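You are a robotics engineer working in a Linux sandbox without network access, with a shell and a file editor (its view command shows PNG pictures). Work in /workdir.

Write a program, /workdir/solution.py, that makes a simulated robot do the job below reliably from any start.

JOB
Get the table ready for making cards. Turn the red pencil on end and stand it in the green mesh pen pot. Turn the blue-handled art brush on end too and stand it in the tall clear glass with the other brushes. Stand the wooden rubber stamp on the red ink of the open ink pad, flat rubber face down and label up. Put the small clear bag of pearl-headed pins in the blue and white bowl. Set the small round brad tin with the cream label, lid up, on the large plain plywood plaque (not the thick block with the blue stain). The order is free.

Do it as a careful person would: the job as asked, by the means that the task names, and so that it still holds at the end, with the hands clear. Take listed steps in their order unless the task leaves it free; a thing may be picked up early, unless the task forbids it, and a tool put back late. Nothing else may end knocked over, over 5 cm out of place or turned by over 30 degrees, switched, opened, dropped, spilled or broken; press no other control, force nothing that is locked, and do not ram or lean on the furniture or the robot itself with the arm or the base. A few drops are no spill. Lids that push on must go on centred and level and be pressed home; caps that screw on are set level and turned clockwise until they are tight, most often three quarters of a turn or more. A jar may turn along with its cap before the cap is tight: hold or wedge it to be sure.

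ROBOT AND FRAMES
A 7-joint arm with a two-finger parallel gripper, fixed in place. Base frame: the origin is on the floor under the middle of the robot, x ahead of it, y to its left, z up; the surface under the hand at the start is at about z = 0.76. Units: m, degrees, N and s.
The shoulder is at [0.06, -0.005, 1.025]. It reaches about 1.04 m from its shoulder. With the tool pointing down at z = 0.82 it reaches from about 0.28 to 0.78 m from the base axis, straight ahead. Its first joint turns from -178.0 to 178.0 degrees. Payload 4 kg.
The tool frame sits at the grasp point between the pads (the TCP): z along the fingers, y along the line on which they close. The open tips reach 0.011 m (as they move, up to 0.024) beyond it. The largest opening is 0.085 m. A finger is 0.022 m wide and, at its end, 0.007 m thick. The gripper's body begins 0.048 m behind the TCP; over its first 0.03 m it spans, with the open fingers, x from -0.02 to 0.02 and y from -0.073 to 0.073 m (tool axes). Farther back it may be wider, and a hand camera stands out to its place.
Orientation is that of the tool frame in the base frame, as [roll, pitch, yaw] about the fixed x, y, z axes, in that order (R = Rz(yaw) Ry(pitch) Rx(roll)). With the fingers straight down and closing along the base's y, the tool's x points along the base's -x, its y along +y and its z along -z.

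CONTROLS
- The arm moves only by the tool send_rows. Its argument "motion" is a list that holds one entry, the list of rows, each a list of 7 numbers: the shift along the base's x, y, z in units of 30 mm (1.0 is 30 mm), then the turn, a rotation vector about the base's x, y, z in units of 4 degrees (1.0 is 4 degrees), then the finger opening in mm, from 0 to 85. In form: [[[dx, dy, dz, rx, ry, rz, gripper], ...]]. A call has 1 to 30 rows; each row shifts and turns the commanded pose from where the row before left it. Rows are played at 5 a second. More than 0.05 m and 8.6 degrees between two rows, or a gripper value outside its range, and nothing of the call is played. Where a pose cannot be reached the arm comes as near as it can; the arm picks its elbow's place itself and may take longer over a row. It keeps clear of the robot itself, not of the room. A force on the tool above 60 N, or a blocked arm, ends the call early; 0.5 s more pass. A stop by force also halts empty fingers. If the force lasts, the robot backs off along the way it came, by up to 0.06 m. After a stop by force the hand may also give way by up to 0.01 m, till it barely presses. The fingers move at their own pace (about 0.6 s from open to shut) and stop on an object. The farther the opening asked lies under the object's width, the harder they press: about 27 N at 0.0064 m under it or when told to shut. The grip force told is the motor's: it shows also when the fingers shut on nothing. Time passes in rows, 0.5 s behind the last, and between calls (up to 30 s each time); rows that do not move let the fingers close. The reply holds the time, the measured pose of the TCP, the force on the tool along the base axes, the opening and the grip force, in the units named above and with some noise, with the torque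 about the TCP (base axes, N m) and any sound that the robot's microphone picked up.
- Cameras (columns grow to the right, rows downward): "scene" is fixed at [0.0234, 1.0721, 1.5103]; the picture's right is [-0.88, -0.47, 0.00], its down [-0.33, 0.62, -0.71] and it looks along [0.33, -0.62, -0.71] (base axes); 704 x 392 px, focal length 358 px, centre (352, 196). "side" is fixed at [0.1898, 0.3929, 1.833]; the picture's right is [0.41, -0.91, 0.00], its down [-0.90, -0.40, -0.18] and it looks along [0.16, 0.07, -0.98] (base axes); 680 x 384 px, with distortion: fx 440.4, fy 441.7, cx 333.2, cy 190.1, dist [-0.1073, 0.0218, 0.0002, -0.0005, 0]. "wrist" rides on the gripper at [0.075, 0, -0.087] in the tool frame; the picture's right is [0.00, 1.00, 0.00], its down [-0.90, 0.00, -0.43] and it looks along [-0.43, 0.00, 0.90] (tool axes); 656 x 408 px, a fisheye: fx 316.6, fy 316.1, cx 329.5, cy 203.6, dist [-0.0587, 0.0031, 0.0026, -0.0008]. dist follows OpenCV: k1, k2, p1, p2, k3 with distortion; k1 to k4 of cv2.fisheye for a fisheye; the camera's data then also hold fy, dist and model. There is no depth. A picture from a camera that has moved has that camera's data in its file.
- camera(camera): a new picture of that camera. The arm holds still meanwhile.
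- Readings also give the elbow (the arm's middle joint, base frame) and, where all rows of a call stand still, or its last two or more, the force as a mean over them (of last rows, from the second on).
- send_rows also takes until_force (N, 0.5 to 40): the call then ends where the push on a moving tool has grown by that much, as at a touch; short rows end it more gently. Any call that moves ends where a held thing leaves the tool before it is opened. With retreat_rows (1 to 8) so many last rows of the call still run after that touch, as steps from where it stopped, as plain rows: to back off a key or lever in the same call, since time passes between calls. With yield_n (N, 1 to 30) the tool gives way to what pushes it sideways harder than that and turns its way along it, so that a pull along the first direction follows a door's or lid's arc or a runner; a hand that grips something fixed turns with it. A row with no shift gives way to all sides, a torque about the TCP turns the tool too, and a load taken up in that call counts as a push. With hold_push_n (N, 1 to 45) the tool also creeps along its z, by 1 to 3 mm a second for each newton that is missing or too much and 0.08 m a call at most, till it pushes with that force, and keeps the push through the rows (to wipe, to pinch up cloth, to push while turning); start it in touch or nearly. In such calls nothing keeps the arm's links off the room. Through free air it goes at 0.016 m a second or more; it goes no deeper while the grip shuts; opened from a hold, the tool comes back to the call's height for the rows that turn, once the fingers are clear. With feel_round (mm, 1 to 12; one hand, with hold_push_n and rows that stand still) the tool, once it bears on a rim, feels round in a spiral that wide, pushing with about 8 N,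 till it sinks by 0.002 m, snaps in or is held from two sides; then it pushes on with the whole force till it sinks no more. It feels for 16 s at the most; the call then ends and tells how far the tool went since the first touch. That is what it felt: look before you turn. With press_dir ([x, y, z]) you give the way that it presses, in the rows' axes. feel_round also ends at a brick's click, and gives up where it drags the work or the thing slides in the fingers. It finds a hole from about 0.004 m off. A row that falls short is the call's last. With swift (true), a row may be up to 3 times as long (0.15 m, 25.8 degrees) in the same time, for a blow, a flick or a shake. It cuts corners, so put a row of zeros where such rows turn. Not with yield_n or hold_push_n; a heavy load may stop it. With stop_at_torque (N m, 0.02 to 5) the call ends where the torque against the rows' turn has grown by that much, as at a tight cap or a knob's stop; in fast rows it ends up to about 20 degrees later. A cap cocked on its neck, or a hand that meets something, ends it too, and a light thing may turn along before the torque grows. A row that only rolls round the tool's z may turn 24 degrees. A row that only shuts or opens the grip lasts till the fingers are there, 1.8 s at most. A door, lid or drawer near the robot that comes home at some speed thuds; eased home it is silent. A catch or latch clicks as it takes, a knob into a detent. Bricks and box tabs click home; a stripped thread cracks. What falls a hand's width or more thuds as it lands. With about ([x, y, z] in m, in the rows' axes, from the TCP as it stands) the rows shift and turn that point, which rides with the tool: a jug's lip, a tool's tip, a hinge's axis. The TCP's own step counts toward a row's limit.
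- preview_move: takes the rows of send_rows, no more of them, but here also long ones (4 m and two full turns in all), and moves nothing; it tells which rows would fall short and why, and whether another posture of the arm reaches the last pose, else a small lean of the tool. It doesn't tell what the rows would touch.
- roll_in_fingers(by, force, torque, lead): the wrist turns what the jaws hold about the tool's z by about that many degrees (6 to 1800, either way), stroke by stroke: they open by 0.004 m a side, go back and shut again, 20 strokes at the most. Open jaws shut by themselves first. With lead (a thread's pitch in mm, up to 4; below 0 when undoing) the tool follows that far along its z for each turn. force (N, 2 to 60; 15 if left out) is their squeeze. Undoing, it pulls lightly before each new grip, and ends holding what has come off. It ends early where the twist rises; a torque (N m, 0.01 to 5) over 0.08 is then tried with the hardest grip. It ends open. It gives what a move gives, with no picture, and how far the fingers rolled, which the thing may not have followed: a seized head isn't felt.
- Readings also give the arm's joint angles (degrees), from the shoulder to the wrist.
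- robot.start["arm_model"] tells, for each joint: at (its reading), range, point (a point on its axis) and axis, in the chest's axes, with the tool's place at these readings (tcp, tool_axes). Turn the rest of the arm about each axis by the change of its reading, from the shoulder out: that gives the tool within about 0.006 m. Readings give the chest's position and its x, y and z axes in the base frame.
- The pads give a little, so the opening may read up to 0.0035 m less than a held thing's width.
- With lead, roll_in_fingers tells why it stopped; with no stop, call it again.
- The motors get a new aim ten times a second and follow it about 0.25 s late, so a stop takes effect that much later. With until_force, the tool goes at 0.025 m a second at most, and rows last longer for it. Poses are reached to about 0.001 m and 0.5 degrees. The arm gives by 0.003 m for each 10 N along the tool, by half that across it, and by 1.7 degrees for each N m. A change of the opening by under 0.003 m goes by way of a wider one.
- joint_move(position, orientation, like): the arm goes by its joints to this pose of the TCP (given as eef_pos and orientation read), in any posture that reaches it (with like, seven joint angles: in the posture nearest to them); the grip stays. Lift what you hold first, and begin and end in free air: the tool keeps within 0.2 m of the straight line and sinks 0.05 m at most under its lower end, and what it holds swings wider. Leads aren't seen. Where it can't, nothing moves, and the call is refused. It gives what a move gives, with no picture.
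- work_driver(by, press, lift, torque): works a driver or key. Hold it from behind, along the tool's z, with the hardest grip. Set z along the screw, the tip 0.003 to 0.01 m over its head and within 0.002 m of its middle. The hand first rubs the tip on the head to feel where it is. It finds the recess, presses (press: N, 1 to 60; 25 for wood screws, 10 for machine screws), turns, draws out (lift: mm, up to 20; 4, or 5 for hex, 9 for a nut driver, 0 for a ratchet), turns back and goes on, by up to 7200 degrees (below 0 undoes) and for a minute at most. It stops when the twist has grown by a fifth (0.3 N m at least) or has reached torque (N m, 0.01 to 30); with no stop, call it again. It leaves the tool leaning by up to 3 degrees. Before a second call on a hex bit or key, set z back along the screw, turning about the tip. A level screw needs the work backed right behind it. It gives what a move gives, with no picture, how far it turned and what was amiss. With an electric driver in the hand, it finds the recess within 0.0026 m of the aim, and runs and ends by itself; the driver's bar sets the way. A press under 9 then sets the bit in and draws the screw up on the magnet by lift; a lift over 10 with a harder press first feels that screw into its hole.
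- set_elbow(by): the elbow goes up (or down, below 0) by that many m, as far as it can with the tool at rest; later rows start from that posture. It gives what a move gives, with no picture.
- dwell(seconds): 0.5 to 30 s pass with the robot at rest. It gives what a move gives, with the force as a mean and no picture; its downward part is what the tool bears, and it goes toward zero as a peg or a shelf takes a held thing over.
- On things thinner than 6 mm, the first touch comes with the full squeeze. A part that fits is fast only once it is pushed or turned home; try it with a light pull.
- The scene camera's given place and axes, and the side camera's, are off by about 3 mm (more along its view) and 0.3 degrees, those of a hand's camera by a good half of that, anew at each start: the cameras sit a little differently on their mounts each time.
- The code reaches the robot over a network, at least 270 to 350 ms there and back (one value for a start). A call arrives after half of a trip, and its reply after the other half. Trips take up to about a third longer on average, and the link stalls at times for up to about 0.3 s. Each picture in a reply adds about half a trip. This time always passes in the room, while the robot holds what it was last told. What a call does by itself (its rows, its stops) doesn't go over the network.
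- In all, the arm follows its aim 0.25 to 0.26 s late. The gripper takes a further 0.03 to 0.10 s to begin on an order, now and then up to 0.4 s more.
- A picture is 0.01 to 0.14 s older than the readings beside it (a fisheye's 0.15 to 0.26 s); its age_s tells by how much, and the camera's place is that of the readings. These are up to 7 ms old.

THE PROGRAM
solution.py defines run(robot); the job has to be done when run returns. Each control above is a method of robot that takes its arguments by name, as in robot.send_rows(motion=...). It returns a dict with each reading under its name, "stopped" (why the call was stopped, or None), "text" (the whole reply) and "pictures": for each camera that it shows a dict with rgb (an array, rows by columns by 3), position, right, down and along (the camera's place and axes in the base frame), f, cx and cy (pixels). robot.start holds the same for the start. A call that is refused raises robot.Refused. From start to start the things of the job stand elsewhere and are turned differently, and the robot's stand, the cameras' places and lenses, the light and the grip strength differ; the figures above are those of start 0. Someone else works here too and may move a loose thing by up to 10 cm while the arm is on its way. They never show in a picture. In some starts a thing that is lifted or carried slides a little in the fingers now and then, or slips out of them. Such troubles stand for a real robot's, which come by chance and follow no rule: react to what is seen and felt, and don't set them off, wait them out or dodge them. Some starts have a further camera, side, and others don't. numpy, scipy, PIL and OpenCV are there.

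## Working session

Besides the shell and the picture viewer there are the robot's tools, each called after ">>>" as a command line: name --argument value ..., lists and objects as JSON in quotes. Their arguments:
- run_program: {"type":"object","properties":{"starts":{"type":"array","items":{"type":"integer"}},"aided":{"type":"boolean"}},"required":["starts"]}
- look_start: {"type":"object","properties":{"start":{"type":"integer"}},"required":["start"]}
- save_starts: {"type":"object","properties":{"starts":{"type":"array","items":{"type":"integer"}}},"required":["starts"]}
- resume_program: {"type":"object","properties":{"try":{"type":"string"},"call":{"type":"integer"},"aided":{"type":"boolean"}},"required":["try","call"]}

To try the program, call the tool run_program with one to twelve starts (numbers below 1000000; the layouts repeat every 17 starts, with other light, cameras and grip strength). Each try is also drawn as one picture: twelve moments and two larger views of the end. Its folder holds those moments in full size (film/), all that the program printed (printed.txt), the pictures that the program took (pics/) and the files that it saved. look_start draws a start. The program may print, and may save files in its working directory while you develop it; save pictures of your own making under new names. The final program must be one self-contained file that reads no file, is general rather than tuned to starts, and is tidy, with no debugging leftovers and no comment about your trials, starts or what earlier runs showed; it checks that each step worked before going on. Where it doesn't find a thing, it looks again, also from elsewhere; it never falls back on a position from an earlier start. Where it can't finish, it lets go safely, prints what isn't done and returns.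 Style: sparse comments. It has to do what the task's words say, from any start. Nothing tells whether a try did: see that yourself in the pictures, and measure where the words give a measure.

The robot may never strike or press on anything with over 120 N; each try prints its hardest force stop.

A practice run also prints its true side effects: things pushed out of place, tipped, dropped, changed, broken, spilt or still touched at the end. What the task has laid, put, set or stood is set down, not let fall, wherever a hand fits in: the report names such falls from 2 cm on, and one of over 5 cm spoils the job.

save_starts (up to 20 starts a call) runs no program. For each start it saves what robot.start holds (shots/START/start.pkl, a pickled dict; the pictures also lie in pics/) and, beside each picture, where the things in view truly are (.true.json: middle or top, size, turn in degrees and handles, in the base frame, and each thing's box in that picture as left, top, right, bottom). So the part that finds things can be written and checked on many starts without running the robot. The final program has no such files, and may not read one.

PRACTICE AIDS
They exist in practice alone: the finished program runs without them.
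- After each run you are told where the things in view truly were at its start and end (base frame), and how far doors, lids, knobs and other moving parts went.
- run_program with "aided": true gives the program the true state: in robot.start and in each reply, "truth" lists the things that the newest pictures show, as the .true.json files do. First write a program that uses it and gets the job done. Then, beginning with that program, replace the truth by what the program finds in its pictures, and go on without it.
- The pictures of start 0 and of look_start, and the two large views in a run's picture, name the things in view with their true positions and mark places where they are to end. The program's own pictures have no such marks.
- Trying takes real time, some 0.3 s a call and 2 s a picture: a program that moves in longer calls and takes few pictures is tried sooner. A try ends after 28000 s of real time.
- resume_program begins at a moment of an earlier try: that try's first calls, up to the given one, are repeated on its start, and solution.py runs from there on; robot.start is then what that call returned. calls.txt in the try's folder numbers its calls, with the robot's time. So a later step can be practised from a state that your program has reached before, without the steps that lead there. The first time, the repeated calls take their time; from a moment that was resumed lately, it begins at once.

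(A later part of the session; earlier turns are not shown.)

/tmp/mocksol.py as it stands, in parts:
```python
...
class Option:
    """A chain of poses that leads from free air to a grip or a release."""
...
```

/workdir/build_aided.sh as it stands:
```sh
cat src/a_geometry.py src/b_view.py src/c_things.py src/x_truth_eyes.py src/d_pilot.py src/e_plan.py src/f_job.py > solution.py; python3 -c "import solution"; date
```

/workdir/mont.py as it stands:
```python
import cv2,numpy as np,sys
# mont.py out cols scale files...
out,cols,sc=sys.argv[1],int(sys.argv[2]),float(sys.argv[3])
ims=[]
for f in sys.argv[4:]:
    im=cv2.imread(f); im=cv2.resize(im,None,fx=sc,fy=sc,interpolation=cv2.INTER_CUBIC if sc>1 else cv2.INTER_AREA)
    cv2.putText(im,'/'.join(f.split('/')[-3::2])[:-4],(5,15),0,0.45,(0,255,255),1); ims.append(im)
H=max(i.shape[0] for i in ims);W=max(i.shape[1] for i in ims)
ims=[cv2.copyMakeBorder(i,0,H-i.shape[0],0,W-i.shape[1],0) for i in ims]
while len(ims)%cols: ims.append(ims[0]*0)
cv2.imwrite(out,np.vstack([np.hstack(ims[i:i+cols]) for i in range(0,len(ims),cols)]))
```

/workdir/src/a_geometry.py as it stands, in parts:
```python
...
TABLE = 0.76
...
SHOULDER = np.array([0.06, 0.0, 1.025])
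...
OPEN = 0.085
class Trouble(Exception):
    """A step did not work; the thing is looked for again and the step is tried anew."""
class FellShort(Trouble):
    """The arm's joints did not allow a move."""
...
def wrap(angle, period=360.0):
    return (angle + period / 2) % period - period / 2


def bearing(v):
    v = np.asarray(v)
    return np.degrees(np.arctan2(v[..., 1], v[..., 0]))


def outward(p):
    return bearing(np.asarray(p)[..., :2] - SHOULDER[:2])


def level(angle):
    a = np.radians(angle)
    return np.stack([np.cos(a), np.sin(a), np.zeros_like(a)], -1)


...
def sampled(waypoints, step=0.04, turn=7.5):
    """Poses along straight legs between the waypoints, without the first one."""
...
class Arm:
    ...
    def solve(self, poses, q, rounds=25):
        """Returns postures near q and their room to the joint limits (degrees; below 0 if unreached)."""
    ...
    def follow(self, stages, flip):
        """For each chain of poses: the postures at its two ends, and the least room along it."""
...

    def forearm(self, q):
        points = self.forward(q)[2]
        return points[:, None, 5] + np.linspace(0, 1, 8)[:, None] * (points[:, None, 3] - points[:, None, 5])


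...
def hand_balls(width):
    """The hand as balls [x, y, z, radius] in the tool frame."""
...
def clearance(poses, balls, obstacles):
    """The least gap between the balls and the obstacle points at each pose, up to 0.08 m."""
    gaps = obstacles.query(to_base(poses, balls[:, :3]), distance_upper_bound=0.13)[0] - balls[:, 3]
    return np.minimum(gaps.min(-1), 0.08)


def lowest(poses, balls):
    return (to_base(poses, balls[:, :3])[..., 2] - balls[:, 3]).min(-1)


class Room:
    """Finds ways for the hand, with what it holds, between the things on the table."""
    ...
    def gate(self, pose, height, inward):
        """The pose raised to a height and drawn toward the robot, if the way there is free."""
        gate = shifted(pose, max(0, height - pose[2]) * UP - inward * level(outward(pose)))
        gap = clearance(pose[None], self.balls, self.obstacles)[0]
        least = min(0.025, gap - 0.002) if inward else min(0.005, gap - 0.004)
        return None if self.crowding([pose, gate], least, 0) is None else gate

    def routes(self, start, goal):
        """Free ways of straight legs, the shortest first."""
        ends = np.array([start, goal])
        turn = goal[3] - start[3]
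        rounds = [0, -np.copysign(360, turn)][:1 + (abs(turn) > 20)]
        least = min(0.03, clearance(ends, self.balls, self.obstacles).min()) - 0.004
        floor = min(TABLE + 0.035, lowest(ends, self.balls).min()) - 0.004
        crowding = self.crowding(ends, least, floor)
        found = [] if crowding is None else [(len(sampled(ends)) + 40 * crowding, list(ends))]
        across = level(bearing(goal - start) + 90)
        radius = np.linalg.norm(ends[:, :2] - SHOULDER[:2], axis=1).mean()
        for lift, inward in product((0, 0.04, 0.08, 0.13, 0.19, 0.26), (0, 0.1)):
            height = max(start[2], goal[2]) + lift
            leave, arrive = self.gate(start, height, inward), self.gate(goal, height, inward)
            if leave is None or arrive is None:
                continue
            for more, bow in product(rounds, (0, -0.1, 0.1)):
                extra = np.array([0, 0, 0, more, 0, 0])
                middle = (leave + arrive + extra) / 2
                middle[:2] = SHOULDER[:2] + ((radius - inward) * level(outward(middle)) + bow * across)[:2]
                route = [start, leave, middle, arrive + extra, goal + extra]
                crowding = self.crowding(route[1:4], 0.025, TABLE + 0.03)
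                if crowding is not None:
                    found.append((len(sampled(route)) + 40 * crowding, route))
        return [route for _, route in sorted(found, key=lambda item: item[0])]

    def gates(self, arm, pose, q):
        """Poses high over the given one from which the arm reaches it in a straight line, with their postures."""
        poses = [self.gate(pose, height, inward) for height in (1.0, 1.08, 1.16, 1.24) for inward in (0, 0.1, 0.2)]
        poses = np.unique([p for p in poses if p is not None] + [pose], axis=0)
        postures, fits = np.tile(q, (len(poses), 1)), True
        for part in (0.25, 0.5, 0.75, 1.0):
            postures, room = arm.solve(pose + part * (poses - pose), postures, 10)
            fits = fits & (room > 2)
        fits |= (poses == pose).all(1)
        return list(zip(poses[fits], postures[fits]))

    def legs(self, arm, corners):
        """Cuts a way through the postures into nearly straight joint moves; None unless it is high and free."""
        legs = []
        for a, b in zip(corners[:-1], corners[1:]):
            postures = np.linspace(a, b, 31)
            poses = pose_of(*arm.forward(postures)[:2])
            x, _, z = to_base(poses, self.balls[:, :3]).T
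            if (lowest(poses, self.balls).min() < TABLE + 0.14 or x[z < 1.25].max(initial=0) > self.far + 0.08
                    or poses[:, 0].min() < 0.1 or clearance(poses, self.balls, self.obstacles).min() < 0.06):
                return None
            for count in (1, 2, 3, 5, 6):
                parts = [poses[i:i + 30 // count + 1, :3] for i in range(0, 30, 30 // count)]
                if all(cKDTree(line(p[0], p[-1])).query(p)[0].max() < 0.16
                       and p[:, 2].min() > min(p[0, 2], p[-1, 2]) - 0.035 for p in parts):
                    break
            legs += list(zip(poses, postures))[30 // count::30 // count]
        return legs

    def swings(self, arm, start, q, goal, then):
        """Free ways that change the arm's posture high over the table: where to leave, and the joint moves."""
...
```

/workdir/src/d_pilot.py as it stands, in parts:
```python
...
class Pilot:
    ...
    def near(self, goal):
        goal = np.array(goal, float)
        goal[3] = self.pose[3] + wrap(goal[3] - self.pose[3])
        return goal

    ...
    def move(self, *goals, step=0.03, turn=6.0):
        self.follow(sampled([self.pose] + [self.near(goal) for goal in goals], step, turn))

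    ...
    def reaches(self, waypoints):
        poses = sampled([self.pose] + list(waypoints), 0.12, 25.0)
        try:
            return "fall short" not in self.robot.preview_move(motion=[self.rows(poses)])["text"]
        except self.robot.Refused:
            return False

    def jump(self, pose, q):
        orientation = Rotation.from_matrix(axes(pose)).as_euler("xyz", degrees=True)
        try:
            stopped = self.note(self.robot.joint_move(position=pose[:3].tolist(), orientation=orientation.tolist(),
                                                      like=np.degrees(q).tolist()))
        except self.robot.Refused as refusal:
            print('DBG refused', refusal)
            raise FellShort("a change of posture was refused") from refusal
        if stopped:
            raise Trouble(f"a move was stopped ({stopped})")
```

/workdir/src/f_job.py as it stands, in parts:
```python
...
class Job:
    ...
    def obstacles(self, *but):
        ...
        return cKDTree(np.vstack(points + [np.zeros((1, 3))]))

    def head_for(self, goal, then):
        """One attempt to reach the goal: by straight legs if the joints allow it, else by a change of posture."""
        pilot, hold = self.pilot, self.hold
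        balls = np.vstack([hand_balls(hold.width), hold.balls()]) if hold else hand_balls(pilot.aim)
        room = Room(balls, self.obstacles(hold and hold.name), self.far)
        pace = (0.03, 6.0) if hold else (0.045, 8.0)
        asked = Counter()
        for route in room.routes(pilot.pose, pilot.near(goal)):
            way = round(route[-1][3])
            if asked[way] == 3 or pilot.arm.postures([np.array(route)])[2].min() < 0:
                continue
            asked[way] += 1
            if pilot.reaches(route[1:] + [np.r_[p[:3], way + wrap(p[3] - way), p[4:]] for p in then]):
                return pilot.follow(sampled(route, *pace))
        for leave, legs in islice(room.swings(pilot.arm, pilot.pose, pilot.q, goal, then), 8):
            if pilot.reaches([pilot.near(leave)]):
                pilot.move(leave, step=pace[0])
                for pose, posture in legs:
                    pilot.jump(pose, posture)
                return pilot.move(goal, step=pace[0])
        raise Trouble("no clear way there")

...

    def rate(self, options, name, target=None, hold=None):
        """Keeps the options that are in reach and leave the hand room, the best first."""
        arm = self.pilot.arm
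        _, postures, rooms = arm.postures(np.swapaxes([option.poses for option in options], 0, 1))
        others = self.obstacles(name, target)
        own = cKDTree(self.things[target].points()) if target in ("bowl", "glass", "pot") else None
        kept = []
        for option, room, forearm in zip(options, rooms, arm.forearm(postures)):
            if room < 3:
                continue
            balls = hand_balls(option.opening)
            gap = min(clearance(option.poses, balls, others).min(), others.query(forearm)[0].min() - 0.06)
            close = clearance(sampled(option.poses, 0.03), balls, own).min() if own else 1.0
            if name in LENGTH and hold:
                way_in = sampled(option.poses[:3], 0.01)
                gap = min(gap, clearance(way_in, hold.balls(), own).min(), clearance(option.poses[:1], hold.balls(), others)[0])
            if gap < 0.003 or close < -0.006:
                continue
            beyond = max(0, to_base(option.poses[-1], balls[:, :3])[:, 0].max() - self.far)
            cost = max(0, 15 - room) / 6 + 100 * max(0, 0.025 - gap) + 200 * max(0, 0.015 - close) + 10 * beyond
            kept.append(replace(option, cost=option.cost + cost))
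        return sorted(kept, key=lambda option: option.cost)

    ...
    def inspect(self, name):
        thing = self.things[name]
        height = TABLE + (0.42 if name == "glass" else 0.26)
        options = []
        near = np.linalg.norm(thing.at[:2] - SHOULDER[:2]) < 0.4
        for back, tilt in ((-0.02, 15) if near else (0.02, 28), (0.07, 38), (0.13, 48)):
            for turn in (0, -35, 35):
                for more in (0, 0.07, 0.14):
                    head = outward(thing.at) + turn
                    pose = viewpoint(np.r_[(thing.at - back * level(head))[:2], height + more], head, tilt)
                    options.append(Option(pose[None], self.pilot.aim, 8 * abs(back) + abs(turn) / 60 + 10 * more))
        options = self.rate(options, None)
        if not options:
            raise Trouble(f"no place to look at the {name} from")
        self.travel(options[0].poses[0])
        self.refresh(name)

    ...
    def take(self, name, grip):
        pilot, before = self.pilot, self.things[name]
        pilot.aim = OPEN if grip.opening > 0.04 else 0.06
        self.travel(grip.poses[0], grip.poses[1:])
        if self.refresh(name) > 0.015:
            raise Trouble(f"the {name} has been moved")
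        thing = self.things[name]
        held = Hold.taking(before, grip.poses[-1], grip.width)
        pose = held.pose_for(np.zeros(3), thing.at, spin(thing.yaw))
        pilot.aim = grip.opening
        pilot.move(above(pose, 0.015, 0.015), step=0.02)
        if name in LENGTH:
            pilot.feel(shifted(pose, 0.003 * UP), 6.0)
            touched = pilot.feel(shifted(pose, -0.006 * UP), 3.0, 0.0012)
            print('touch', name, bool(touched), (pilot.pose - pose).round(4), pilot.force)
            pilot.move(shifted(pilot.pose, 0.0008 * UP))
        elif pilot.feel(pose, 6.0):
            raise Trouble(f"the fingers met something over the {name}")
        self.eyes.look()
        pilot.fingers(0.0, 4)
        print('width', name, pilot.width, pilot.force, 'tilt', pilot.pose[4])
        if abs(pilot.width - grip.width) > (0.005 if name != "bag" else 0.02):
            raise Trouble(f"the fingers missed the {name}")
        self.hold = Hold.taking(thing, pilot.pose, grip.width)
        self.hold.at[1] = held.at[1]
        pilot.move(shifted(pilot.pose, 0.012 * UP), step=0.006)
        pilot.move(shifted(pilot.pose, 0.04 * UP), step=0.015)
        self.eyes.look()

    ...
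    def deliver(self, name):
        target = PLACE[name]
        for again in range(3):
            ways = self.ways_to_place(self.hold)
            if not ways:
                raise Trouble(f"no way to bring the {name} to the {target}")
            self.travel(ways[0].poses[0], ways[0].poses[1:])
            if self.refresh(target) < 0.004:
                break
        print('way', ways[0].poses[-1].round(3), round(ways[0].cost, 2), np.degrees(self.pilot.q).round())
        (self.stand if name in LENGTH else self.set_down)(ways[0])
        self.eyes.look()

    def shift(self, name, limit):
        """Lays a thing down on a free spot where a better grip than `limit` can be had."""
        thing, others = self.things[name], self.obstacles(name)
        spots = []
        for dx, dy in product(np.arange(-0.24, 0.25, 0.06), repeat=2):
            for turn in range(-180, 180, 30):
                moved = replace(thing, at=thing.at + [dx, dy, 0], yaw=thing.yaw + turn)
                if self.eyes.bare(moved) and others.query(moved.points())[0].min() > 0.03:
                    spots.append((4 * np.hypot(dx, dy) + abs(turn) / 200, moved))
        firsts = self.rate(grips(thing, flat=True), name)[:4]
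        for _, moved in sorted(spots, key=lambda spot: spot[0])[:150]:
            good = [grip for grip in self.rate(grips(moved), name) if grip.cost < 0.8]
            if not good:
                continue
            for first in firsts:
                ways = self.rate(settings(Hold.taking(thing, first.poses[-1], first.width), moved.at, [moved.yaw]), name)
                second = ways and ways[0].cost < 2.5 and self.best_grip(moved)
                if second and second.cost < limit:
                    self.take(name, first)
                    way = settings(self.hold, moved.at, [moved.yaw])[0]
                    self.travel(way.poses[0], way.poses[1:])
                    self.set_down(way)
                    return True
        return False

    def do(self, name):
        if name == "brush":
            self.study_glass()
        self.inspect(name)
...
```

>>> run_program --starts '[1,20,38,56]' --aided true

```text
start 1: the program ran to its end; ended at 333 s after 212 calls; force stops 0; side effects: none; picture: runs/010_start1/film.png
truly, at the start (base frame, m): pencil middle [0.249, 0.319, 0.764], turned 161.0 degrees; pen pot middle [0.463, 0.382, 0.809], turned 179.0 degrees; art brush middle [0.394, 0.182, 0.765], turned 85.0 degrees; tall glass middle [0.53, 0.155, 0.835], turned -138.0 degrees; rubber stamp middle [0.635, 0.406, 0.774], turned 28.0 degrees; ink pad top [0.762, 0.323, 0.774], turned -58.0 degrees; bag of pearl pins middle [0.494, 0.523, 0.783], turned 30.0 degrees; cereal bowl middle [0.406, 0.78, 0.79], turned -169.0 degrees; round brad tin middle [0.606, 0.522, 0.769], turned -138.0 degrees; plywood plaque middle [0.213, 0.427, 0.764], turned 86.0 degrees; art brush middle [0.519, 0.137, 0.886], turned -120.0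 degrees; art brush middle [0.531, 0.133, 0.886], turned -89.0 degrees; art brush middle [0.55, 0.153, 0.884], turned -44.0 degrees
truly, at the end (base frame, m): pencil middle [0.486, 0.4, 0.848], turned 44.0 degrees; pen pot middle [0.463, 0.382, 0.809], turned 179.0 degrees; art brush middle [0.513, 0.167, 0.885], turned 153.0 degrees; tall glass middle [0.53, 0.155, 0.835], turned -138.0 degrees; rubber stamp middle [0.764, 0.323, 0.788], turned -58.0 degrees; ink pad top [0.762, 0.322, 0.774], turned -58.0 degrees; bag of pearl pins middle [0.406, 0.779, 0.804], turned -26.0 degrees; cereal bowl middle [0.406, 0.78, 0.79], turned -169.0 degrees; round brad tin middle [0.213, 0.425, 0.778], turned -112.0 degrees; plywood plaque middle [0.213, 0.427, 0.764], turned 86.0 degrees; yarn pompom middle [0.804, 0.522, 0.917], turned -91.0 degrees; art brush middle [0.55, 0.153, 0.884], turned -44.0 degrees; art brush middle [0.519, 0.137, 0.886], turned -120.0 degrees; art brush middle [0.531, 0.133, 0.886], turned -89.0 degrees; right chest handle middle [0.855, 0.5, 0.895], turned to 70.0 degrees (shut -50.0, open 78.0); ball of fluffy yarn middle [0.841, 0.595, 0.901]
truly, parts that move: right chest handle turns from -50 (shut) to 78 (open) degrees: 70 at the start, 70 to 70 on the way, 70 at the end; right chest buckle turns from 170 (shut) to 0 (open) degrees: 22 at the start, 22 to 22 on the way, 22 at the end; charm organiser right clip turns from 0 (shut) to 100 (open) degrees: -0 at the start, -0 to -0 on the way, -0 at the end
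grip stamp [  0.636   0.404   0.788 118.     22.      0.   ] 1.12
width stamp 0.0623 [-0.3  0.2  2.6] tilt 22.100000000000012
way [ 0.76   0.322  0.803 31.9   22.1   -0.1  ] 0.36 [ 17.  57. -16.  52.  13.  51.   2.]
set stamp True [ 0.0017 -0.0004 -0.0002  0.1    -0.      0.    ] [-0.1 -0.3  0.3]
grip tin [ 0.605  0.521  0.783 43.713 15.     0.   ] 0.0
width tin 0.072 [ 0.   0.1 -0.2] tilt 14.799999999999995
way [ 0.213  0.428  0.79  70.287 14.8    0.2  ] 0.0 [ 58.  25. -16. 116.  16.  26. -15.]
set tin True [ 0.0001 -0.0013  0.0001 -0.2867 -0.2     0.    ] [ 0.1 -1.2  0. ]
grip bag [  0.489   0.531   0.792 120.     30.      0.   ] 2.3
bag: the bag has been moved
grip bag [  0.54    0.495   0.79  118.      8.      0.   ] 2.56
width bag 0.06 [ 0.4  0.  -0.4] tilt 7.999999999999998
way [ 0.405  0.778  0.823 66.078 32.     0.   ] 2.53 [ 60.  63. -22.  41.  26.  47. -10.]
set bag True [ 0.0012  0.0019 -0.0007  0.0216 -0.1    -0.3   ] [-0.2  1.1  1. ]
touch brush True [ 0.0008  0.0004 -0.0019  0.3    -0.1    -0.2   ] [-0.2  0.4  0. ]
width brush 0.0089 [-0.1 -0.5  0.3] tilt -0.1000000000000065
set brush True [-0.0007  0.0001 -0.0001  0.3    -0.2     0.1   ] [-0.1  1.5  0.3]
shift brush None
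grip brush [  0.329   0.227   0.784 325.     55.      0.   ] 0.88
touch brush True [-0.0003  0.0004 -0.0015 -0.2    -0.2     0.1   ] [ 0.6 -0.1  0.4]
width brush 0.0066 [ 0.  -0.5 -0.4] tilt 54.699999999999996
way [   0.5      0.175    0.962 -176.502  -37.731    5.473] 0.68 [ 104.   41.  136.   92.  -46.   84. -157.]
stand brush True [-0.0006 -0.0004  0.0009  0.2022  0.1305  0.4269] [ 0.2 -0.3  0.4]
grip pencil [  0.188   0.34    0.786 341.     48.      0.   ] 2.41
touch pencil True [ 0.0002 -0.0001 -0.0015 -0.5    -0.1     0.3   ] [ 0.8 -1.1  0.2]
width pencil 0.0076 [ 0.5  0.3 -0.2] tilt 47.899999999999984
way [   0.473    0.39     0.916 -142.532  -32.452    0.3  ] 0.08 [ 103.   64.  125.  120.  -87.   85. -116.]
stand pencil True [-0.0007  0.0002  0.0005  0.1324 -0.348   0.1   ] [0.4 0.  1.6]

start 20: the program ran to its end; ended at 370 s after 265 calls; force stops 0; side effects: none; picture: runs/010_start20/film.png
truly, at the start (base frame, m): pencil middle [0.297, -0.148, 0.764], turned 99.0 degrees; pen pot middle [0.681, -0.045, 0.809], turned 2.0 degrees; art brush middle [0.506, 0.014, 0.765], turned -19.0 degrees; tall glass middle [0.806, -0.108, 0.835], turned 5.0 degrees; rubber stamp middle [0.587, -0.087, 0.774], turned -34.0 degrees; ink pad top [0.81, 0.07, 0.774], turned -179.0 degrees; bag of pearl pins middle [0.441, 0.273, 0.783], turned 173.0 degrees; cereal bowl middle [0.421, 0.63, 0.79], turned 2.0 degrees; round brad tin middle [0.706, 0.221, 0.769], turned -138.0 degrees; plywood plaque middle [0.461, 0.408, 0.764], turned -122.0 degrees; cream mount board middle [0.6, -0.25, 0.761], turned -81.0 degrees
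truly, at the end (base frame, m): pencil middle [0.696, -0.048, 0.835], turned 171.0 degrees; pen pot middle [0.681, -0.045, 0.809], turned 2.0 degrees; art brush middle [1.03, -0.087, 0.768], turned 39.0 degrees; tall glass middle [0.806, -0.108, 0.835], turned 5.0 degrees; rubber stamp middle [0.809, 0.071, 0.788], turned 1.0 degrees; ink pad top [0.809, 0.07, 0.774], turned -179.0 degrees; bag of pearl pins middle [0.421, 0.628, 0.804], turned -32.0 degrees; cereal bowl middle [0.421, 0.63, 0.79], turned 2.0 degrees; round brad tin middle [0.46, 0.408, 0.778], turned -111.0 degrees; plywood plaque middle [0.461, 0.408, 0.764], turned -122.0 degrees; brad tin lid middle [0.46, 0.408, 0.786], turned -111.0 degrees; charm organiser right clip middle [0.655, 0.591, 0.788], turned to -0.0 degrees (shut 0.0, open 100.0); flower brad card middle [0.7, 0.469, 0.764], turned -90.0 degrees; metal letter card middle [0.747, 0.372, 0.774], turned -131.0 degrees; striped brad card middle [0.733, 0.43, 0.766], turned 127.0 degrees; keepsake brad card middle [0.748, 0.365, 0.768], turned 80.0 degrees
truly, parts that move: charm organiser right clip turns from 0 (shut) to 100 (open) degrees: -0 at the start, -0 to -0 on the way, -0 at the end; right chest buckle turns from 170 (shut) to 0 (open) degrees: 22 at the start, 22 to 22 on the way, 22 at the end; right chest handle turns from -50 (shut) to 78 (open) degrees: 70 at the start, 70 to 70 on the way, 70 at the end; charm organiser left clip turns from 0 (shut) to 100 (open) degrees: -0 at the start, -0 to -0 on the way, -0 at the end; charm organiser lid turns from 0 (shut) to 165 (open) degrees: -0 at the start, -0 to -0 on the way, -0 at the end; press lever turns from 0 (shut) to 95 (open) degrees: -0 at the start, -0 to -0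 on the way, -0 at the end; right lid strap turns from 0 (shut) to -100 (open) degrees: 88 at the start, 88 to 88 on the way, 88 at the end
grip stamp [  0.582  -0.084   0.793 -34.     30.      0.   ] 0.55
stamp: the fingers met something over the stamp
grip stamp [  0.589  -0.139   0.793 -29.     15.      0.   ] 0.54
width stamp 0.032 [ 0.  -0.7  0.1] tilt 14.999999999999982
way [ 0.806  0.07   0.804  1.1   15.    -0.1  ] 0.53 [ 14.  59.  26.  44. -24.  65.   6.]
set stamp True [-0.0006  0.0009  0.      0.1     0.      0.    ] [-0.6  0.4  0.3]
grip tin [ 0.705  0.221  0.783 18.886 15.     0.   ] 0.0
width tin 0.0721 [ 0.5  0.1 -0.1] tilt 14.999999999999996
way [ 0.46   0.407  0.793 45.496 15.     0.2  ] 0.0 [51. 35.  9. 94. -9. 36.  8.]
set tin True [-0.0005  0.      0.     -0.0957 -0.2    -0.2   ] [0.4 0.8 0.9]
grip bag [  0.44    0.262   0.791 263.     15.      0.   ] 1.97
width bag 0.0601 [ 0.  -0.1  0.2] tilt 15.100000000000001
way [ 0.424  0.635  0.819 60.187 27.1    0.4  ] 2.13 [ 69.  47.  18.  71. -22.  38.  15.]
set bag True [ 0.0005  0.0008 -0.0003 -0.1866  0.1     0.2   ] [-0.6  0.9  0.5]
touch brush True [-0.001  -0.0007 -0.0018 -0.1     0.      0.1   ] [-1.7  0.9  0.8]
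width brush 0.0088 [ 0.  -0.9  0.1] tilt 0.09999999999999377
set brush True [ 0.0011  0.0003  0.0001 -0.1     0.1    -0.2   ] [0.  0.2 0.2]
shift brush None
grip brush [  0.522  -0.06    0.785 101.     52.      0.   ] 1.24
touch brush True [-0.0002 -0.0001 -0.0015  0.     -0.1    -0.1   ] [0.3 0.6 1.5]
width brush 0.0071 [0.8 0.1 0.6] tilt 51.89999999999998
DBG refused it found no way there; nothing moved
DBG refused it found no way there; nothing moved
DBG refused it found no way there; nothing moved
brush: the arm does not get there
brush: no grip on the brush
brush: no grip on the brush
grip pencil [ 0.307 -0.212  0.786 99.    48.     0.   ] 0.08
touch pencil True [ 0.0009 -0.0009 -0.0017  0.1    -0.1    -0.1   ] [-0.1  0.2  0.2]
width pencil 0.0076 [-0.3  0.7 -0.2] tilt 47.89999999999999
way [  0.695  -0.048   0.917 169.855 -32.452  -0.1  ] 0.08 [123. -45.  87. 110.  88.  61. 105.]
stand pencil True [-0.0001  0.0001  0.0005  0.0446 -0.248   0.1   ] [-0.2  0.4  0.2]

start 38: the program ran to its end; ended at 333 s after 208 calls; force stops 0; side effects: none; picture: runs/010_start38/film.png
truly, at the start (base frame, m): pencil middle [0.394, 0.301, 0.764], turned 78.0 degrees; pen pot middle [0.49, 0.306, 0.809], turned -93.0 degrees; art brush middle [0.318, 0.285, 0.765], turned 84.0 degrees; tall glass middle [0.516, 0.131, 0.835], turned -82.0 degrees; rubber stamp middle [0.47, 0.22, 0.774], turned -90.0 degrees; ink pad top [0.676, 0.279, 0.774], turned 93.0 degrees; bag of pearl pins middle [0.485, 0.437, 0.783], turned 115.0 degrees; cereal bowl middle [0.386, 0.697, 0.79], turned 166.0 degrees; round brad tin middle [0.606, 0.472, 0.769], turned -138.0 degrees; plywood plaque middle [0.236, 0.52, 0.764], turned -79.0 degrees; art brush middle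 [0.528, 0.147, 0.884], turned 13.0 degrees; art brush middle [0.525, 0.112, 0.886], turned -64.0 degrees; art brush middle [0.534, 0.12, 0.886], turned -33.0 degrees
truly, at the end (base frame, m): pencil middle [0.503, 0.312, 0.834], turned -153.0 degrees; pen pot middle [0.489, 0.306, 0.809], turned -93.0 degrees; art brush middle [0.495, 0.131, 0.885], turned 168.0 degrees; tall glass middle [0.516, 0.131, 0.835], turned -82.0 degrees; rubber stamp middle [0.676, 0.279, 0.788], turned -87.0 degrees; ink pad top [0.676, 0.279, 0.774], turned 93.0 degrees; bag of pearl pins middle [0.386, 0.696, 0.804], turned -28.0 degrees; cereal bowl middle [0.386, 0.697, 0.79], turned 166.0 degrees; round brad tin middle [0.236, 0.52, 0.778], turned -107.0 degrees; plywood plaque middle [0.236, 0.52, 0.764], turned -79.0 degrees; yarn pompom middle [0.803, 0.472, 0.917], turned -91.0 degrees; art brush middle [0.529, 0.147, 0.884], turned 13.0 degrees; art brush middle [0.534, 0.12, 0.886], turned -33.0 degrees; art brush middle [0.525, 0.112, 0.886], turned -64.0 degrees; right chest handle middle [0.854, 0.45, 0.895], turned to 70.0 degrees (shut -50.0, open 78.0); ball of fluffy yarn middle [0.841, 0.546, 0.901]
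truly, parts that move: right chest handle turns from -50 (shut) to 78 (open) degrees: 70 at the start, 70 to 70 on the way, 70 at the end; charm organiser right clip turns from 0 (shut) to 100 (open) degrees: -0 at the start, -0 to -0 on the way, -0 at the end
grip stamp [ 0.47   0.219  0.792 90.     8.     0.   ] 2.87
width stamp 0.0316 [-0.1 -0.1  0.8] tilt 8.100000000000005
way [ 0.676  0.278  0.807 93.     8.1    0.   ] 1.17 [ 13.  59. -23.  44.  13.  76.  65.]
set stamp True [ 0.0005 -0.0001 -0.0001  0.1    -0.1     0.    ] [ 0.  -0.9  1.4]
grip tin [ 0.605  0.471  0.783 40.842 15.     0.   ] 0.0
width tin 0.0723 [-0.5  0.2  0.7] tilt 15.099999999999989
way [ 0.236  0.52   0.794 71.301 15.1   -0.4  ] 0.0 [68. 33. -5. 98.  5. 34. -4.]
set tin True [-0.      0.0002 -0.0002 -0.001   0.1     0.2   ] [ 0.4  0.5 -0.4]
grip bag [  0.475   0.432   0.791 205.     15.      0.   ] 2.41
width bag 0.0599 [ 1.  -0.5 -0.4] tilt 14.900000000000002
way [ 0.388  0.7    0.82  64.934 26.9   -0.   ] 1.93 [ 58.  53. -15.  59.  18.  43. -10.]
set bag True [ 0.0005  0.0011  0.     -0.0336  0.      0.    ] [0.5 1.7 0.2]
touch brush True [ 0.0001 -0.0006 -0.002   0.1     0.     -0.2   ] [ 0.6 -0.2  0.3]
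width brush 0.0083 [-0.5 -0.3  2.9] tilt -0.200000000000013
set brush True [-0.0006 -0.0005 -0.     -0.4     0.3    -0.1   ] [ 0.4 -0.3  0.9]
shift brush None
grip brush [  0.325   0.241   0.784 264.     55.      0.   ] 0.99
touch brush True [-0.0008  0.0002 -0.0016 -0.8    -0.2     0.5   ] [ 0.  -1.3  1. ]
width brush 0.0068 [0.2 0.  0.8] tilt 54.8
way [  0.475   0.136   0.961 164.525 -40.167  -1.811] 0.79 [ 100.   48.  139.   90.  -44.   89. -169.]
stand brush True [-0.0006 -0.001   0.0004 -0.1246 -0.2334  0.1115] [-1.  -0.5  0.7]
grip pencil [ 0.381  0.238  0.786 78.    48.     0.   ] 1.75
touch pencil True [ 0.0005 -0.0004 -0.002  -0.4     0.5     0.1   ] [-0.2 -0.2  0.4]
width pencil 0.0074 [0.  0.3 0.3] tilt 48.499999999999986
way [   0.502    0.312    0.916 -150.875  -31.851   -0.264] 0.08 [ 73.   1.  34. 123.  22.  17. 150.]
stand pencil True [ 0.0002  0.0002  0.0002 -0.2247 -0.0491 -0.3358] [ 0.2 -0.3  0.6]

start 56: the program ran to its end; ended at 322 s after 197 calls; force stops 0; side effects: none; picture: runs/010_start56/film.png
truly, at the start (base frame, m): pencil middle [0.241, 0.18, 0.764], turned 57.0 degrees; pen pot middle [0.443, 0.402, 0.809], turned 40.0 degrees; art brush middle [0.354, 0.451, 0.765], turned 98.0 degrees; tall glass middle [0.607, 0.176, 0.835], turned -158.0 degrees; rubber stamp middle [0.498, 0.211, 0.774], turned -78.0 degrees; ink pad top [0.632, 0.314, 0.774], turned -82.0 degrees; bag of pearl pins middle [0.491, 0.559, 0.783], turned -78.0 degrees; cereal bowl middle [0.248, 0.882, 0.79], turned -175.0 degrees; round brad tin middle [0.606, 0.522, 0.769], turned -138.0 degrees; plywood plaque middle [0.271, 0.705, 0.764], turned 124.0 degrees; art brush middle [0.591, 0.163, 0.886], turned -140.0 degrees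; art brush middle [0.6, 0.155, 0.886], turned -109.0 degrees; art brush middle [0.625, 0.167, 0.884], turned -64.0 degrees
truly, at the end (base frame, m): pencil middle [0.455, 0.413, 0.835], turned 41.0 degrees; pen pot middle [0.443, 0.402, 0.809], turned 40.0 degrees; art brush middle [0.599, 0.195, 0.885], turned 109.0 degrees; tall glass middle [0.607, 0.176, 0.835], turned -158.0 degrees; rubber stamp middle [0.632, 0.314, 0.788], turned 98.0 degrees; ink pad top [0.632, 0.314, 0.774], turned -81.0 degrees; bag of pearl pins middle [0.249, 0.884, 0.804], turned -12.0 degrees; cereal bowl middle [0.248, 0.882, 0.79], turned -175.0 degrees; round brad tin middle [0.272, 0.704, 0.778], turned -93.0 degrees; plywood plaque middle [0.271, 0.705, 0.764], turned 124.0 degrees; yarn pompom middle [0.804, 0.522, 0.917], turned -91.0 degrees; art brush middle [0.591, 0.163, 0.886], turned -140.0 degrees; art brush middle [0.625, 0.167, 0.884], turned -64.0 degrees; art brush middle [0.6, 0.155, 0.886], turned -109.0 degrees; ink pad middle [0.668, 0.319, 0.768], turned -81.0 degrees; right chest handle middle [0.855, 0.5, 0.895], turned to 70.0 degrees (shut -50.0, open 78.0)
truly, parts that move: charm organiser right clip turns from 0 (shut) to 100 (open) degrees: -0 at the start, -0 to -0 on the way, -0 at the end; charm organiser left clip turns from 0 (shut) to 100 (open) degrees: -0 at the start, -0 to -0 on the way, -0 at the end; right chest handle turns from -50 (shut) to 78 (open) degrees: 70 at the start, 70 to 70 on the way, 70 at the end
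grip stamp [  0.497   0.214   0.793 -78.     15.      0.   ] 1.2
width stamp 0.0318 [-0.2  0.1 -0.7] tilt 14.900000000000002
way [ 0.632  0.313  0.806 98.2   14.9    0.   ] 1.2 [ 17.  52. -10.  57.  -7.  67.  78.]
set stamp True [ 0.0004 -0.0005 -0.0003  0.1     0.      0.1   ] [0.1 0.6 1.4]
grip tin [ 0.605  0.522  0.783 28.713 15.     0.   ] 0.45
width tin 0.072 [ 0.1 -0.6  0.5] tilt 14.900000000000002
way [ 0.271  0.704  0.793 73.338 14.9    0.1  ] 0.0 [76. 56.  8. 51. -8. 58.  4.]
set tin True [ 0.0005 -0.0012 -0.      0.262  -0.2     0.2   ] [-0.1 -0.4  1.3]
grip bag [ 0.502  0.561  0.791 12.    15.     0.   ] 2.56
width bag 0.0597 [ 0.  -0.5  0.3] tilt 15.100000000000001
way [ 0.248  0.88   0.823 77.967 39.1   -0.2  ] 2.83 [ 80.  66.  11.  36. -14.  40.   6.]
set bag True [ 0.0004  0.0009 -0.0007  0.1326 -0.1     0.    ] [0.1 0.8 1.7]
touch brush True [ 0.0007  0.     -0.0019  0.3    -0.2    -0.2   ] [0.  0.5 0.4]
width brush 0.0092 [-0.9  0.7  0.2] tilt 0.09999999999999377
set brush True [ 0.0003  0.001   0.      0.1     0.1    -0.1   ] [ 0.1 -1.2  0.2]
shift brush None
grip brush [ 0.353  0.524  0.784 38.    55.     0.   ] 1.07
touch brush True [ 0.0014  0.0004 -0.0016 -0.2    -0.2     0.    ] [0.  0.4 0.4]
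width brush 0.0069 [-0.1 -0.4  0.6] tilt 54.800000000000004
way [  0.587   0.206   0.962 159.385 -37.945   5.784] 0.87 [  8.  24. -58.  65.  55.  96. 102.]
stand brush True [-0.0012  0.0011  0.0011  0.1151  0.0446  0.3158] [ 0.6 -0.3  0.6]
grip pencil [  0.276   0.234   0.786 237.     48.      0.   ] 0.28
touch pencil True [ 0.0005 -0.0003 -0.0017  0.1     0.2     0.1   ] [ 0.4 -0.5  1. ]
width pencil 0.0076 [-0.2  0.1  0.4] tilt 48.2
way [   0.453    0.411    0.916 -139.456  -32.152   -0.167] 0.08 [ 119.   38.  105.  120.  -75.   48. -119.]
stand pencil True [-0.0006  0.0004  0.0006 -0.244   0.0517 -0.2329] [ 0.5 -0.1  0.2]
```

```bash
cd /workdir && grep -n "joint_move" runs/010_start*/calls.txt | cut -c1-150; sed -n 140,185p runs/010_start20/calls.txt | cut -c1-120 | tr '\n' ';'
```

```text
runs/010_start1/calls.txt:19:19 25.5 s joint_move
runs/010_start20/calls.txt:153:153 227.3 s joint_move
runs/010_start20/calls.txt:154:154 230.1 s joint_move
runs/010_start20/calls.txt:155:155 233.5 s joint_move
runs/010_start20/calls.txt:170:170 253.3 s joint_move
runs/010_start20/calls.txt:242:242 344.8 s joint_move
runs/010_start20/calls.txt:243:243 350.0 s joint_move
runs/010_start20/calls.txt:260:260 368.6 s joint_move
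runs/010_start38/calls.txt:19:19 25.8 s joint_move
runs/010_start38/calls.txt:205:205 328.9 s joint_move
runs/010_start38/calls.txt:206:206 331.7 s joint_move
runs/010_start56/calls.txt:19:19 25.7 s joint_move
140 203.9 s camera;141 205.7 s send_rows;142 208.1 s send_rows;143 210.1 s send_rows;144 212.0 s send_rows;145 212.3 s camera;146 214.4 s send_rows;147 215.8 s send_rows;148 217.3 s send_rows;149 217.6 s camera;150 218.3 s preview_move;151 219.8 s preview_move;152 223.6 s send_rows;153 227.3 s joint_move;154 230.1 s joint_move;155 233.5 s joint_move;156 234.3 s preview_move;157 235.7 s preview_move;158 236.7 s send_rows;159 237.5 s preview_move;160 238.8 s preview_move;161 240.0 s send_rows;162 240.7 s camera;163 241.2 s camera;164 242.9 s send_rows;165 244.8 s send_rows;166 245.2 s camera;167 245.7 s preview_move;168 247.1 s preview_move;169 248.1 s send_rows;170 253.3 s joint_move;171 254.4 s send_rows;172 254.8 s camera;173 255.3 s preview_move;174 257.1 s send_rows;175 257.4 s camera;176 257.9 s preview_move;177 259.6 s send_rows;178 259.9 s camera;179 260.5 s preview_move;180 262.9 s send_rows;181 263.2 s camera;182 263.7 s camera;183 264.2 s camera;184 266.2 s send_rows;185 267.8 s send_rows;
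```

View /workdir/runs/010_start20/film.png

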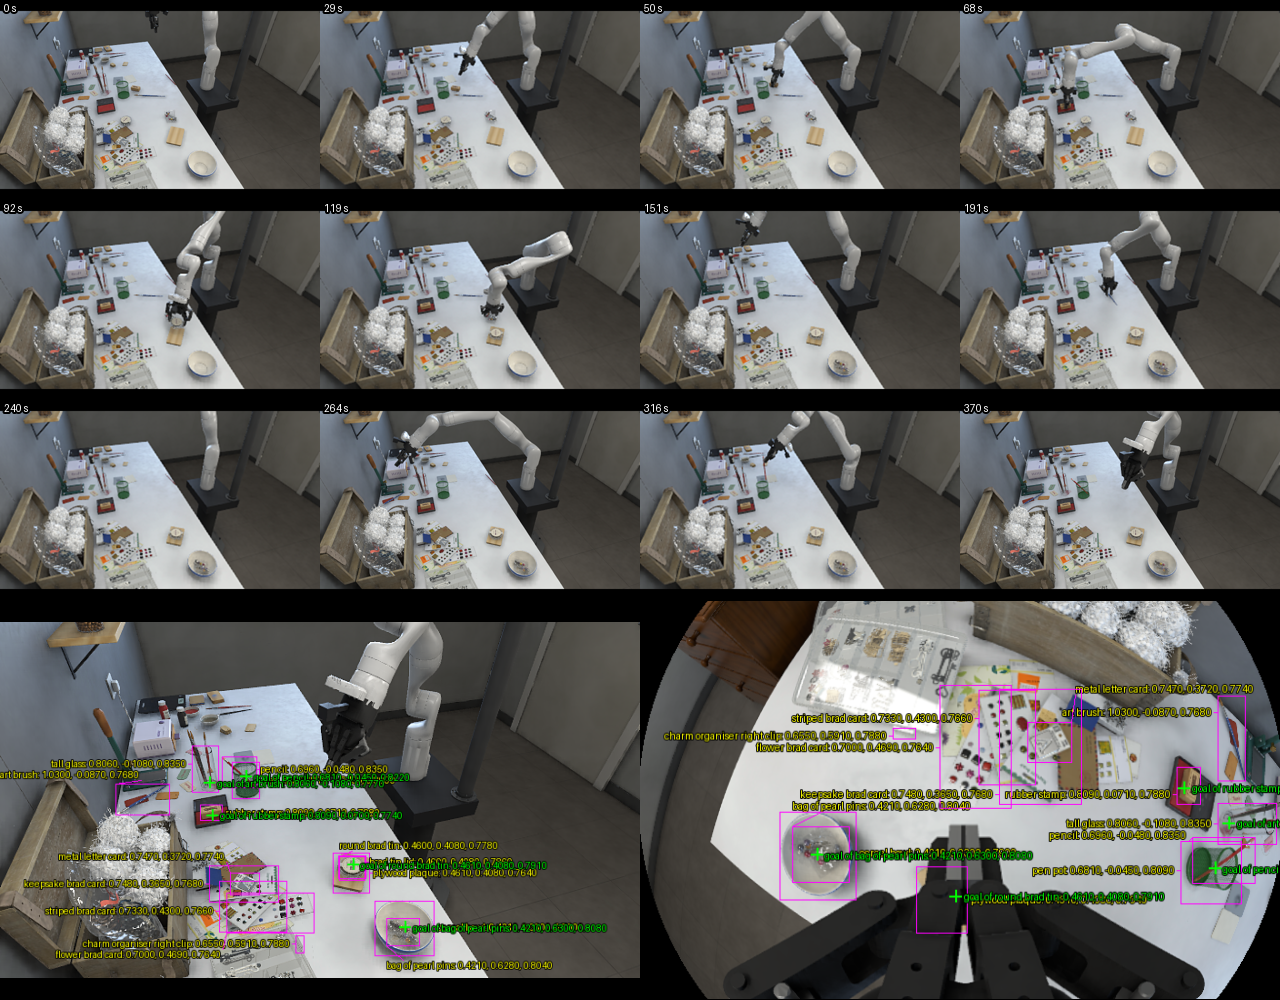

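```bash
cd /workdir && export OMP_NUM_THREADS=1 OPENBLAS_NUM_THREADS=1 && python3 - <<'E'
s=open('src/a_geometry.py').read()
s=s.replace('''    def forearm(self, q):''','''    def room_along(self, q, routes):
        """The least room to the joint limits along each route, starting from the posture q."""
        paths = [sampled(route, 0.01, 2.0) for route in routes]
        stages = np.stack([path[np.linspace(0, len(path) - 1, 36).astype(int)] for path in paths], 1)
        q, least = np.tile(q, (len(routes), 1)), np.inf
        for poses in stages[1:]:
            q, room = self.solve(poses, q, 7)
            least = np.minimum(least, room)
        return least

    def forearm(self, q):''')
a=s.index("    def routes(self"); b=s.index("    def gates(self")
s=s[:a]+'''    def routes(self, start, goal):
        """Free ways of straight legs, the shortest first; some turn the hand on the spot, near the robot."""
        ends = np.array([start, goal])
        turn = goal[3] - start[3]
        rounds = [0, -np.copysign(360, turn)][:1 + (abs(turn) > 20)]
        least = min(0.03, clearance(ends, self.balls, self.obstacles).min()) - 0.004
        floor = min(TABLE + 0.035, lowest(ends, self.balls).min()) - 0.004
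        crowding = self.crowding(ends, least, floor)
        found = [] if crowding is None else [(len(sampled(ends)) + 40 * crowding, list(ends))]
        across = level(bearing(goal - start) + 90)
        radius = np.linalg.norm(ends[:, :2] - SHOULDER[:2], axis=1).mean()
        for lift, inward in product((0, 0.04, 0.08, 0.13, 0.19, 0.26), (0, 0.1)):
            height = max(start[2], goal[2]) + lift
            leave, arrive = self.gate(start, height, inward), self.gate(goal, height, inward)
            if leave is None or arrive is None:
                continue
            for more in rounds:
                extra = np.array([0, 0, 0, more, 0, 0])
                middle = (leave + arrive + extra) / 2
                vias = [[np.r_[(SHOULDER + (radius - inward) * level(outward(middle)) + bow * across)[:2], middle[2:]]]
                        for bow in (0, -0.1, 0.1)]
                if abs(turn + more) > 60 and not inward:
                    spots = [(SHOULDER + 0.42 * level(outward(end)))[:2] for end in ends]
                    vias += [[np.r_[spot, leave[2:]], np.r_[spot, arrive[2:]] + extra] for spot in spots]
                for via in vias:
                    route = [start, leave, *via, arrive + extra, goal + extra]
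                    crowding = self.crowding(route[1:-1], 0.025, TABLE + 0.03)
                    if crowding is not None:
                        found.append((len(sampled(route)) + 40 * crowding, route))
        return [route for _, route in sorted(found, key=lambda item: item[0])]

'''+s[b:]
s=s.replace("or poses[:, 0].min() < 0.1 or clearance","or poses[:, 0].min() < 0.1 or poses[:, 2].max() > 1.45\n                    or clearance")
open('src/a_geometry.py','w').write(s)

s=open('src/f_job.py').read()
a=s.index("    def head_for(self"); b=s.index("    def rate(self")
s=s[:a]+'''    def room(self):
        hold = self.hold
        balls = np.vstack([hand_balls(hold.width), hold.balls()]) if hold else hand_balls(self.pilot.aim)
        return Room(balls, self.obstacles(hold and hold.name), self.far)

    def go_straight(self, goal, then):
        pilot = self.pilot
        routes = self.room().routes(pilot.pose, pilot.near(goal))
        if not routes:
            return False
        wholes = [route + [np.r_[p[:3], route[-1][3] + wrap(p[3] - route[-1][3]), p[4:]] for p in then] for route in routes]
        asked = Counter()
        for i in np.argsort(pilot.arm.room_along(pilot.q, wholes) < 0, kind="stable"):
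            way = round(routes[i][-1][3])
            asked[way] += 1
            if asked[way] <= 3 and pilot.reaches(wholes[i][1:]):
                pilot.follow(sampled(routes[i], *((0.03, 6.0) if self.hold else (0.045, 8.0))))
                return True
        return False

    def go_by_swing(self, goal, then):
        pilot = self.pilot
        for leave, legs in islice(self.room().swings(pilot.arm, pilot.pose, pilot.q, goal, then), 6):
            if pilot.reaches([pilot.near(leave)]):
                pilot.move(leave)
                if pilot.jump(*legs[0]):
                    if not all(pilot.jump(*leg) for leg in legs[1:]):
                        raise FellShort("a change of posture was refused")
                    pilot.move(goal)
                    return True
                if np.linalg.norm(pilot.pose[:3] - leave[:3]) > 0.01:
                    break
        return False

    def reach(self, options):
        """Goes clear of all known things to the start of the best option that the arm gets to; returns that option."""
        choices = []
        for option in options:
            if option.cost < options[0].cost + 3 and all(
                    np.abs(wrap(option.poses[0, 3:] - other.poses[0, 3:])).max() > 20 for other in choices):
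                choices.append(option)
        for _ in range(3):
            with suppress(FellShort):
                for go, option in product((self.go_straight, self.go_by_swing), choices[:4]):
                    if go(option.poses[0], option.poses[1:]):
                        return option
        raise Trouble("the arm finds no clear way there")

    def travel(self, *poses):
        self.reach([Option(np.array(poses), OPEN, 0.0)])

'''+s[b:]
s=s.replace("        self.travel(options[0].poses[0])\n","        self.reach(options)\n")
s=s.replace("self.travel(grip.poses[0], grip.poses[1:])","self.reach([grip])")
s=s.replace("            self.travel(ways[0].poses[0], ways[0].poses[1:])\n","            way = self.reach(ways)\n")
s=s.replace("print('way', ways[0].poses[-1].round(3), round(ways[0].cost, 2)","print('way', way.poses[-1].round(3), round(way.cost, 2)").replace("self.set_down)(ways[0])","self.set_down)(way)")
s=s.replace("                    self.travel(way.poses[0], way.poses[1:])\n","                    self.reach([way])\n")
open('src/f_job.py','w').write(s)
s=open('src/d_pilot.py').read()
s=s.replace('''            raise FellShort("a change of posture was refused") from refusal
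        if stopped:
            raise Trouble(f"a move was stopped ({stopped})")
''','''            return False
        if stopped:
            raise Trouble(f"a move was stopped ({stopped})")
        return True
''')
open('src/d_pilot.py','w').write(s)
E
timeout 570 python3 mock.py 0 20
```

```text
1 t=224 calls=97 prev=27 pics=52 jumps=-1 cpu=14 ['brush'] ['st1.12', 'ti0.0', 'ba2.3', 'br0.86', 'pe2.41'] []
0 t=222 calls=97 prev=27 pics=52 jumps=-1 cpu=16 ['brush'] ['st0.69', 'ti0.3', 'ba3.95', 'br4.45', 'pe0.71'] []
2 t=197 calls=84 prev=23 pics=47 jumps=-1 cpu=11 [] ['st0.5', 'ti0.34', 'ba1.98', 'br0.91', 'pe0.08'] []
3 t=233 calls=100 prev=32 pics=52 jumps=1 cpu=13 ['brush'] ['st0.55', 'ti0.0', 'ba1.97', 'br1.18', 'pe0.08'] []
4 t=221 calls=96 prev=26 pics=52 jumps=-1 cpu=15 ['brush'] ['st2.87', 'ti0.0', 'ba2.41', 'br1.0', 'pe1.75'] []
5 t=229 calls=97 prev=38 pics=52 jumps=-1 cpu=16 ['brush'] ['st1.2', 'ti0.45', 'ba2.56', 'br1.55', 'pe0.28'] []
6 t=221 calls=98 prev=32 pics=52 jumps=1 cpu=13 ['brush'] ['st0.57', 'ti0.0', 'ba4.59', 'br1.16', 'pe0.28'] []
7 t=193 calls=82 prev=23 pics=47 jumps=-1 cpu=11 [] ['st0.67', 'ti0.18', 'ba2.57', 'br0.88', 'pe0.28'] []
9 t=218 calls=96 prev=26 pics=52 jumps=-1 cpu=14 ['brush'] ['st1.24', 'ti0.18', 'ba2.29', 'br0.85', 'pe0.08'] []
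10 t=249 calls=112 prev=29 pics=57 jumps=-1 cpu=16 ['brush', 'pencil'] ['st1.27', 'ti0.1', 'ba2.33', 'br0.86', 'pe0.28'] []
11 t=225 calls=96 prev=26 pics=52 jumps=-1 cpu=13 ['pencil'] ['st1.14', 'ti0.18', 'ba4.41', 'br1.17', 'pe0.58'] []
12 t=208 calls=95 prev=26 pics=52 jumps=-1 cpu=14 ['brush'] ['st0.76', 'ti0.12', 'ba1.88', 'br1.14', 'pe0.08'] []
13 t=207 calls=84 prev=23 pics=47 jumps=-1 cpu=12 [] ['st0.91', 'ti0.0', 'ba2.33', 'br3.84', 'pe1.0'] []
14 t=231 calls=100 prev=38 pics=52 jumps=1 cpu=15 ['brush'] ['st1.18', 'ti0.0', 'ba2.5', 'br1.19', 'pe0.28'] []
8 t=190 calls=81 prev=23 pics=47 jumps=-1 cpu=95 [] ['st1.3', 'ti0.0', 'ba2.73', 'br4.58', 'pe0.21'] []
15 t=265 calls=113 prev=29 pics=57 jumps=-1 cpu=15 ['brush', 'pencil'] ['st3.51', 'ti0.0', 'ba1.98', 'br4.29', 'pe0.28'] []
16 t=218 calls=96 prev=32 pics=52 jumps=-1 cpu=14 ['brush'] ['st2.14', 'ti0.0', 'ba1.98', 'br2.31', 'pe0.08'] []
17 t=198 calls=86 prev=24 pics=46 jumps=-1 cpu=18 ['brush'] ['st1.64', 'ti0.22', 'br1.26', 'pe0.08'] ['bag: no grip on the bag']
18 t=220 calls=97 prev=26 pics=52 jumps=-1 cpu=16 ['brush'] ['st1.68', 'ti0.0', 'ba2.48', 'br1.35', 'pe0.08'] []
19 t=217 calls=96 prev=26 pics=52 jumps=-1 cpu=14 ['pencil'] ['st0.87', 'ti0.2', 'ba2.91', 'br0.89', 'pe0.08'] []
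```

```bash
cd /workdir && python3 - <<'E'
import json
V=json.load(open('runs/010_start1/views.json'))
print([(i,v['tag'],v['hold'] and v['hold']['name']) for i,v in enumerate(V)])
print(V[0]['pic']); print(V[0]['truth'][0])
E
ls runs/010_start1/pics | head -5; ls runs/010_start1/pics | wc -l; python3 mont.py v/a.png 3 0.95 $(ls runs/010_start1/pics/*wrist.png | head -9)
```

```text
[(0, 'survey/run', None), (1, 'survey/run', None), (2, 'survey/run', None), (3, 'survey/run', None), (4, 'survey/run', None), (5, 'refresh/inspect', None), (6, 'refresh/take', None), (7, 'take/do', None), (8, 'take/do', 'stamp'), (9, 'refresh/deliver', 'stamp'), (10, 'set_down/deliver', 'stamp'), (11, 'deliver/do', None), (12, 'refresh/inspect', None), (13, 'refresh/take', None), (14, 'take/do', None), (15, 'take/do', 'tin'), (16, 'refresh/deliver', 'tin'), (17, 'set_down/deliver', 'tin'), (18, 'deliver/do', None), (19, 'refresh/inspect', None), (20, 'refresh/take', None), (21, 'run/<module>', None), (22, 'run/<module>', None), (23, 'refresh/inspect', None), (24, 'refresh/take', None), (25, 'take/do', None), (26, 'take/do', 'bag'), (27, 'refresh/deliver', 'bag'), (28, 'set_down/deliver', 'bag'), (29, 'deliver/do', None), (30, 'study_glass/do', None), (31, 'study_glass/do', None), (32, 'study_glass/do', None), (33, 'refresh/inspect', None), (34, 'refresh/take', None), (35, 'take/shift', None), (36, 'take/shift', 'brush'), (37, 'set_down/shift', 'brush'), (38, 'refresh/inspect', None), (39, 'refresh/take', None), (40, 'take/do', None), (41, 'take/do', 'brush'), (42, 'refresh/deliver', 'brush'), (43, 'stand/deliver', 'brush'), (44, 'stand/deliver', 'brush'), (45, 'stand/deliver', 'brush'), (46, 'deliver/do', None), (47, 'refresh/inspect', None), (48, 'refresh/take', None), (49, 'take/do', None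), (50, 'take/do', 'pencil'), (51, 'refresh/deliver', 'pencil'), (52, 'stand/deliver', 'pencil'), (53, 'stand/deliver', 'pencil'), (54, 'stand/deliver', 'pencil'), (55, 'deliver/do', None), (56, 'survey/run', None), (57, 'survey/run', None), (58, 'survey/run', None), (59, 'survey/run', None), (60, 'survey/run', None)]
{'position': [0.3377, 0.5806, 1.2488], 'right': [0.5721, -0.8201, -0.0011], 'down': [-0.8149, -0.5683, -0.1139], 'along': [0.0928, 0.0661, -0.9935], 'f': 316.6, 'cx': 329.5, 'cy': 203.6, 'fy': 316.1, 'dist': [-0.0587, 0.0031, 0.0026, -0.0008], 'model': 'fisheye', 'age_s': 0.182}
{'name': 'pencil', 'centre': [0.249, 0.319, 0.764], 'size': [0.172, 0.008, 0.008], 'yaw': 161.0, 'tilt': 0, 'foot_top_z': [0.76, 0.768]}
000_scene.json
000_scene.png
000_side.json
000_side.png
000_wrist.json
134
```

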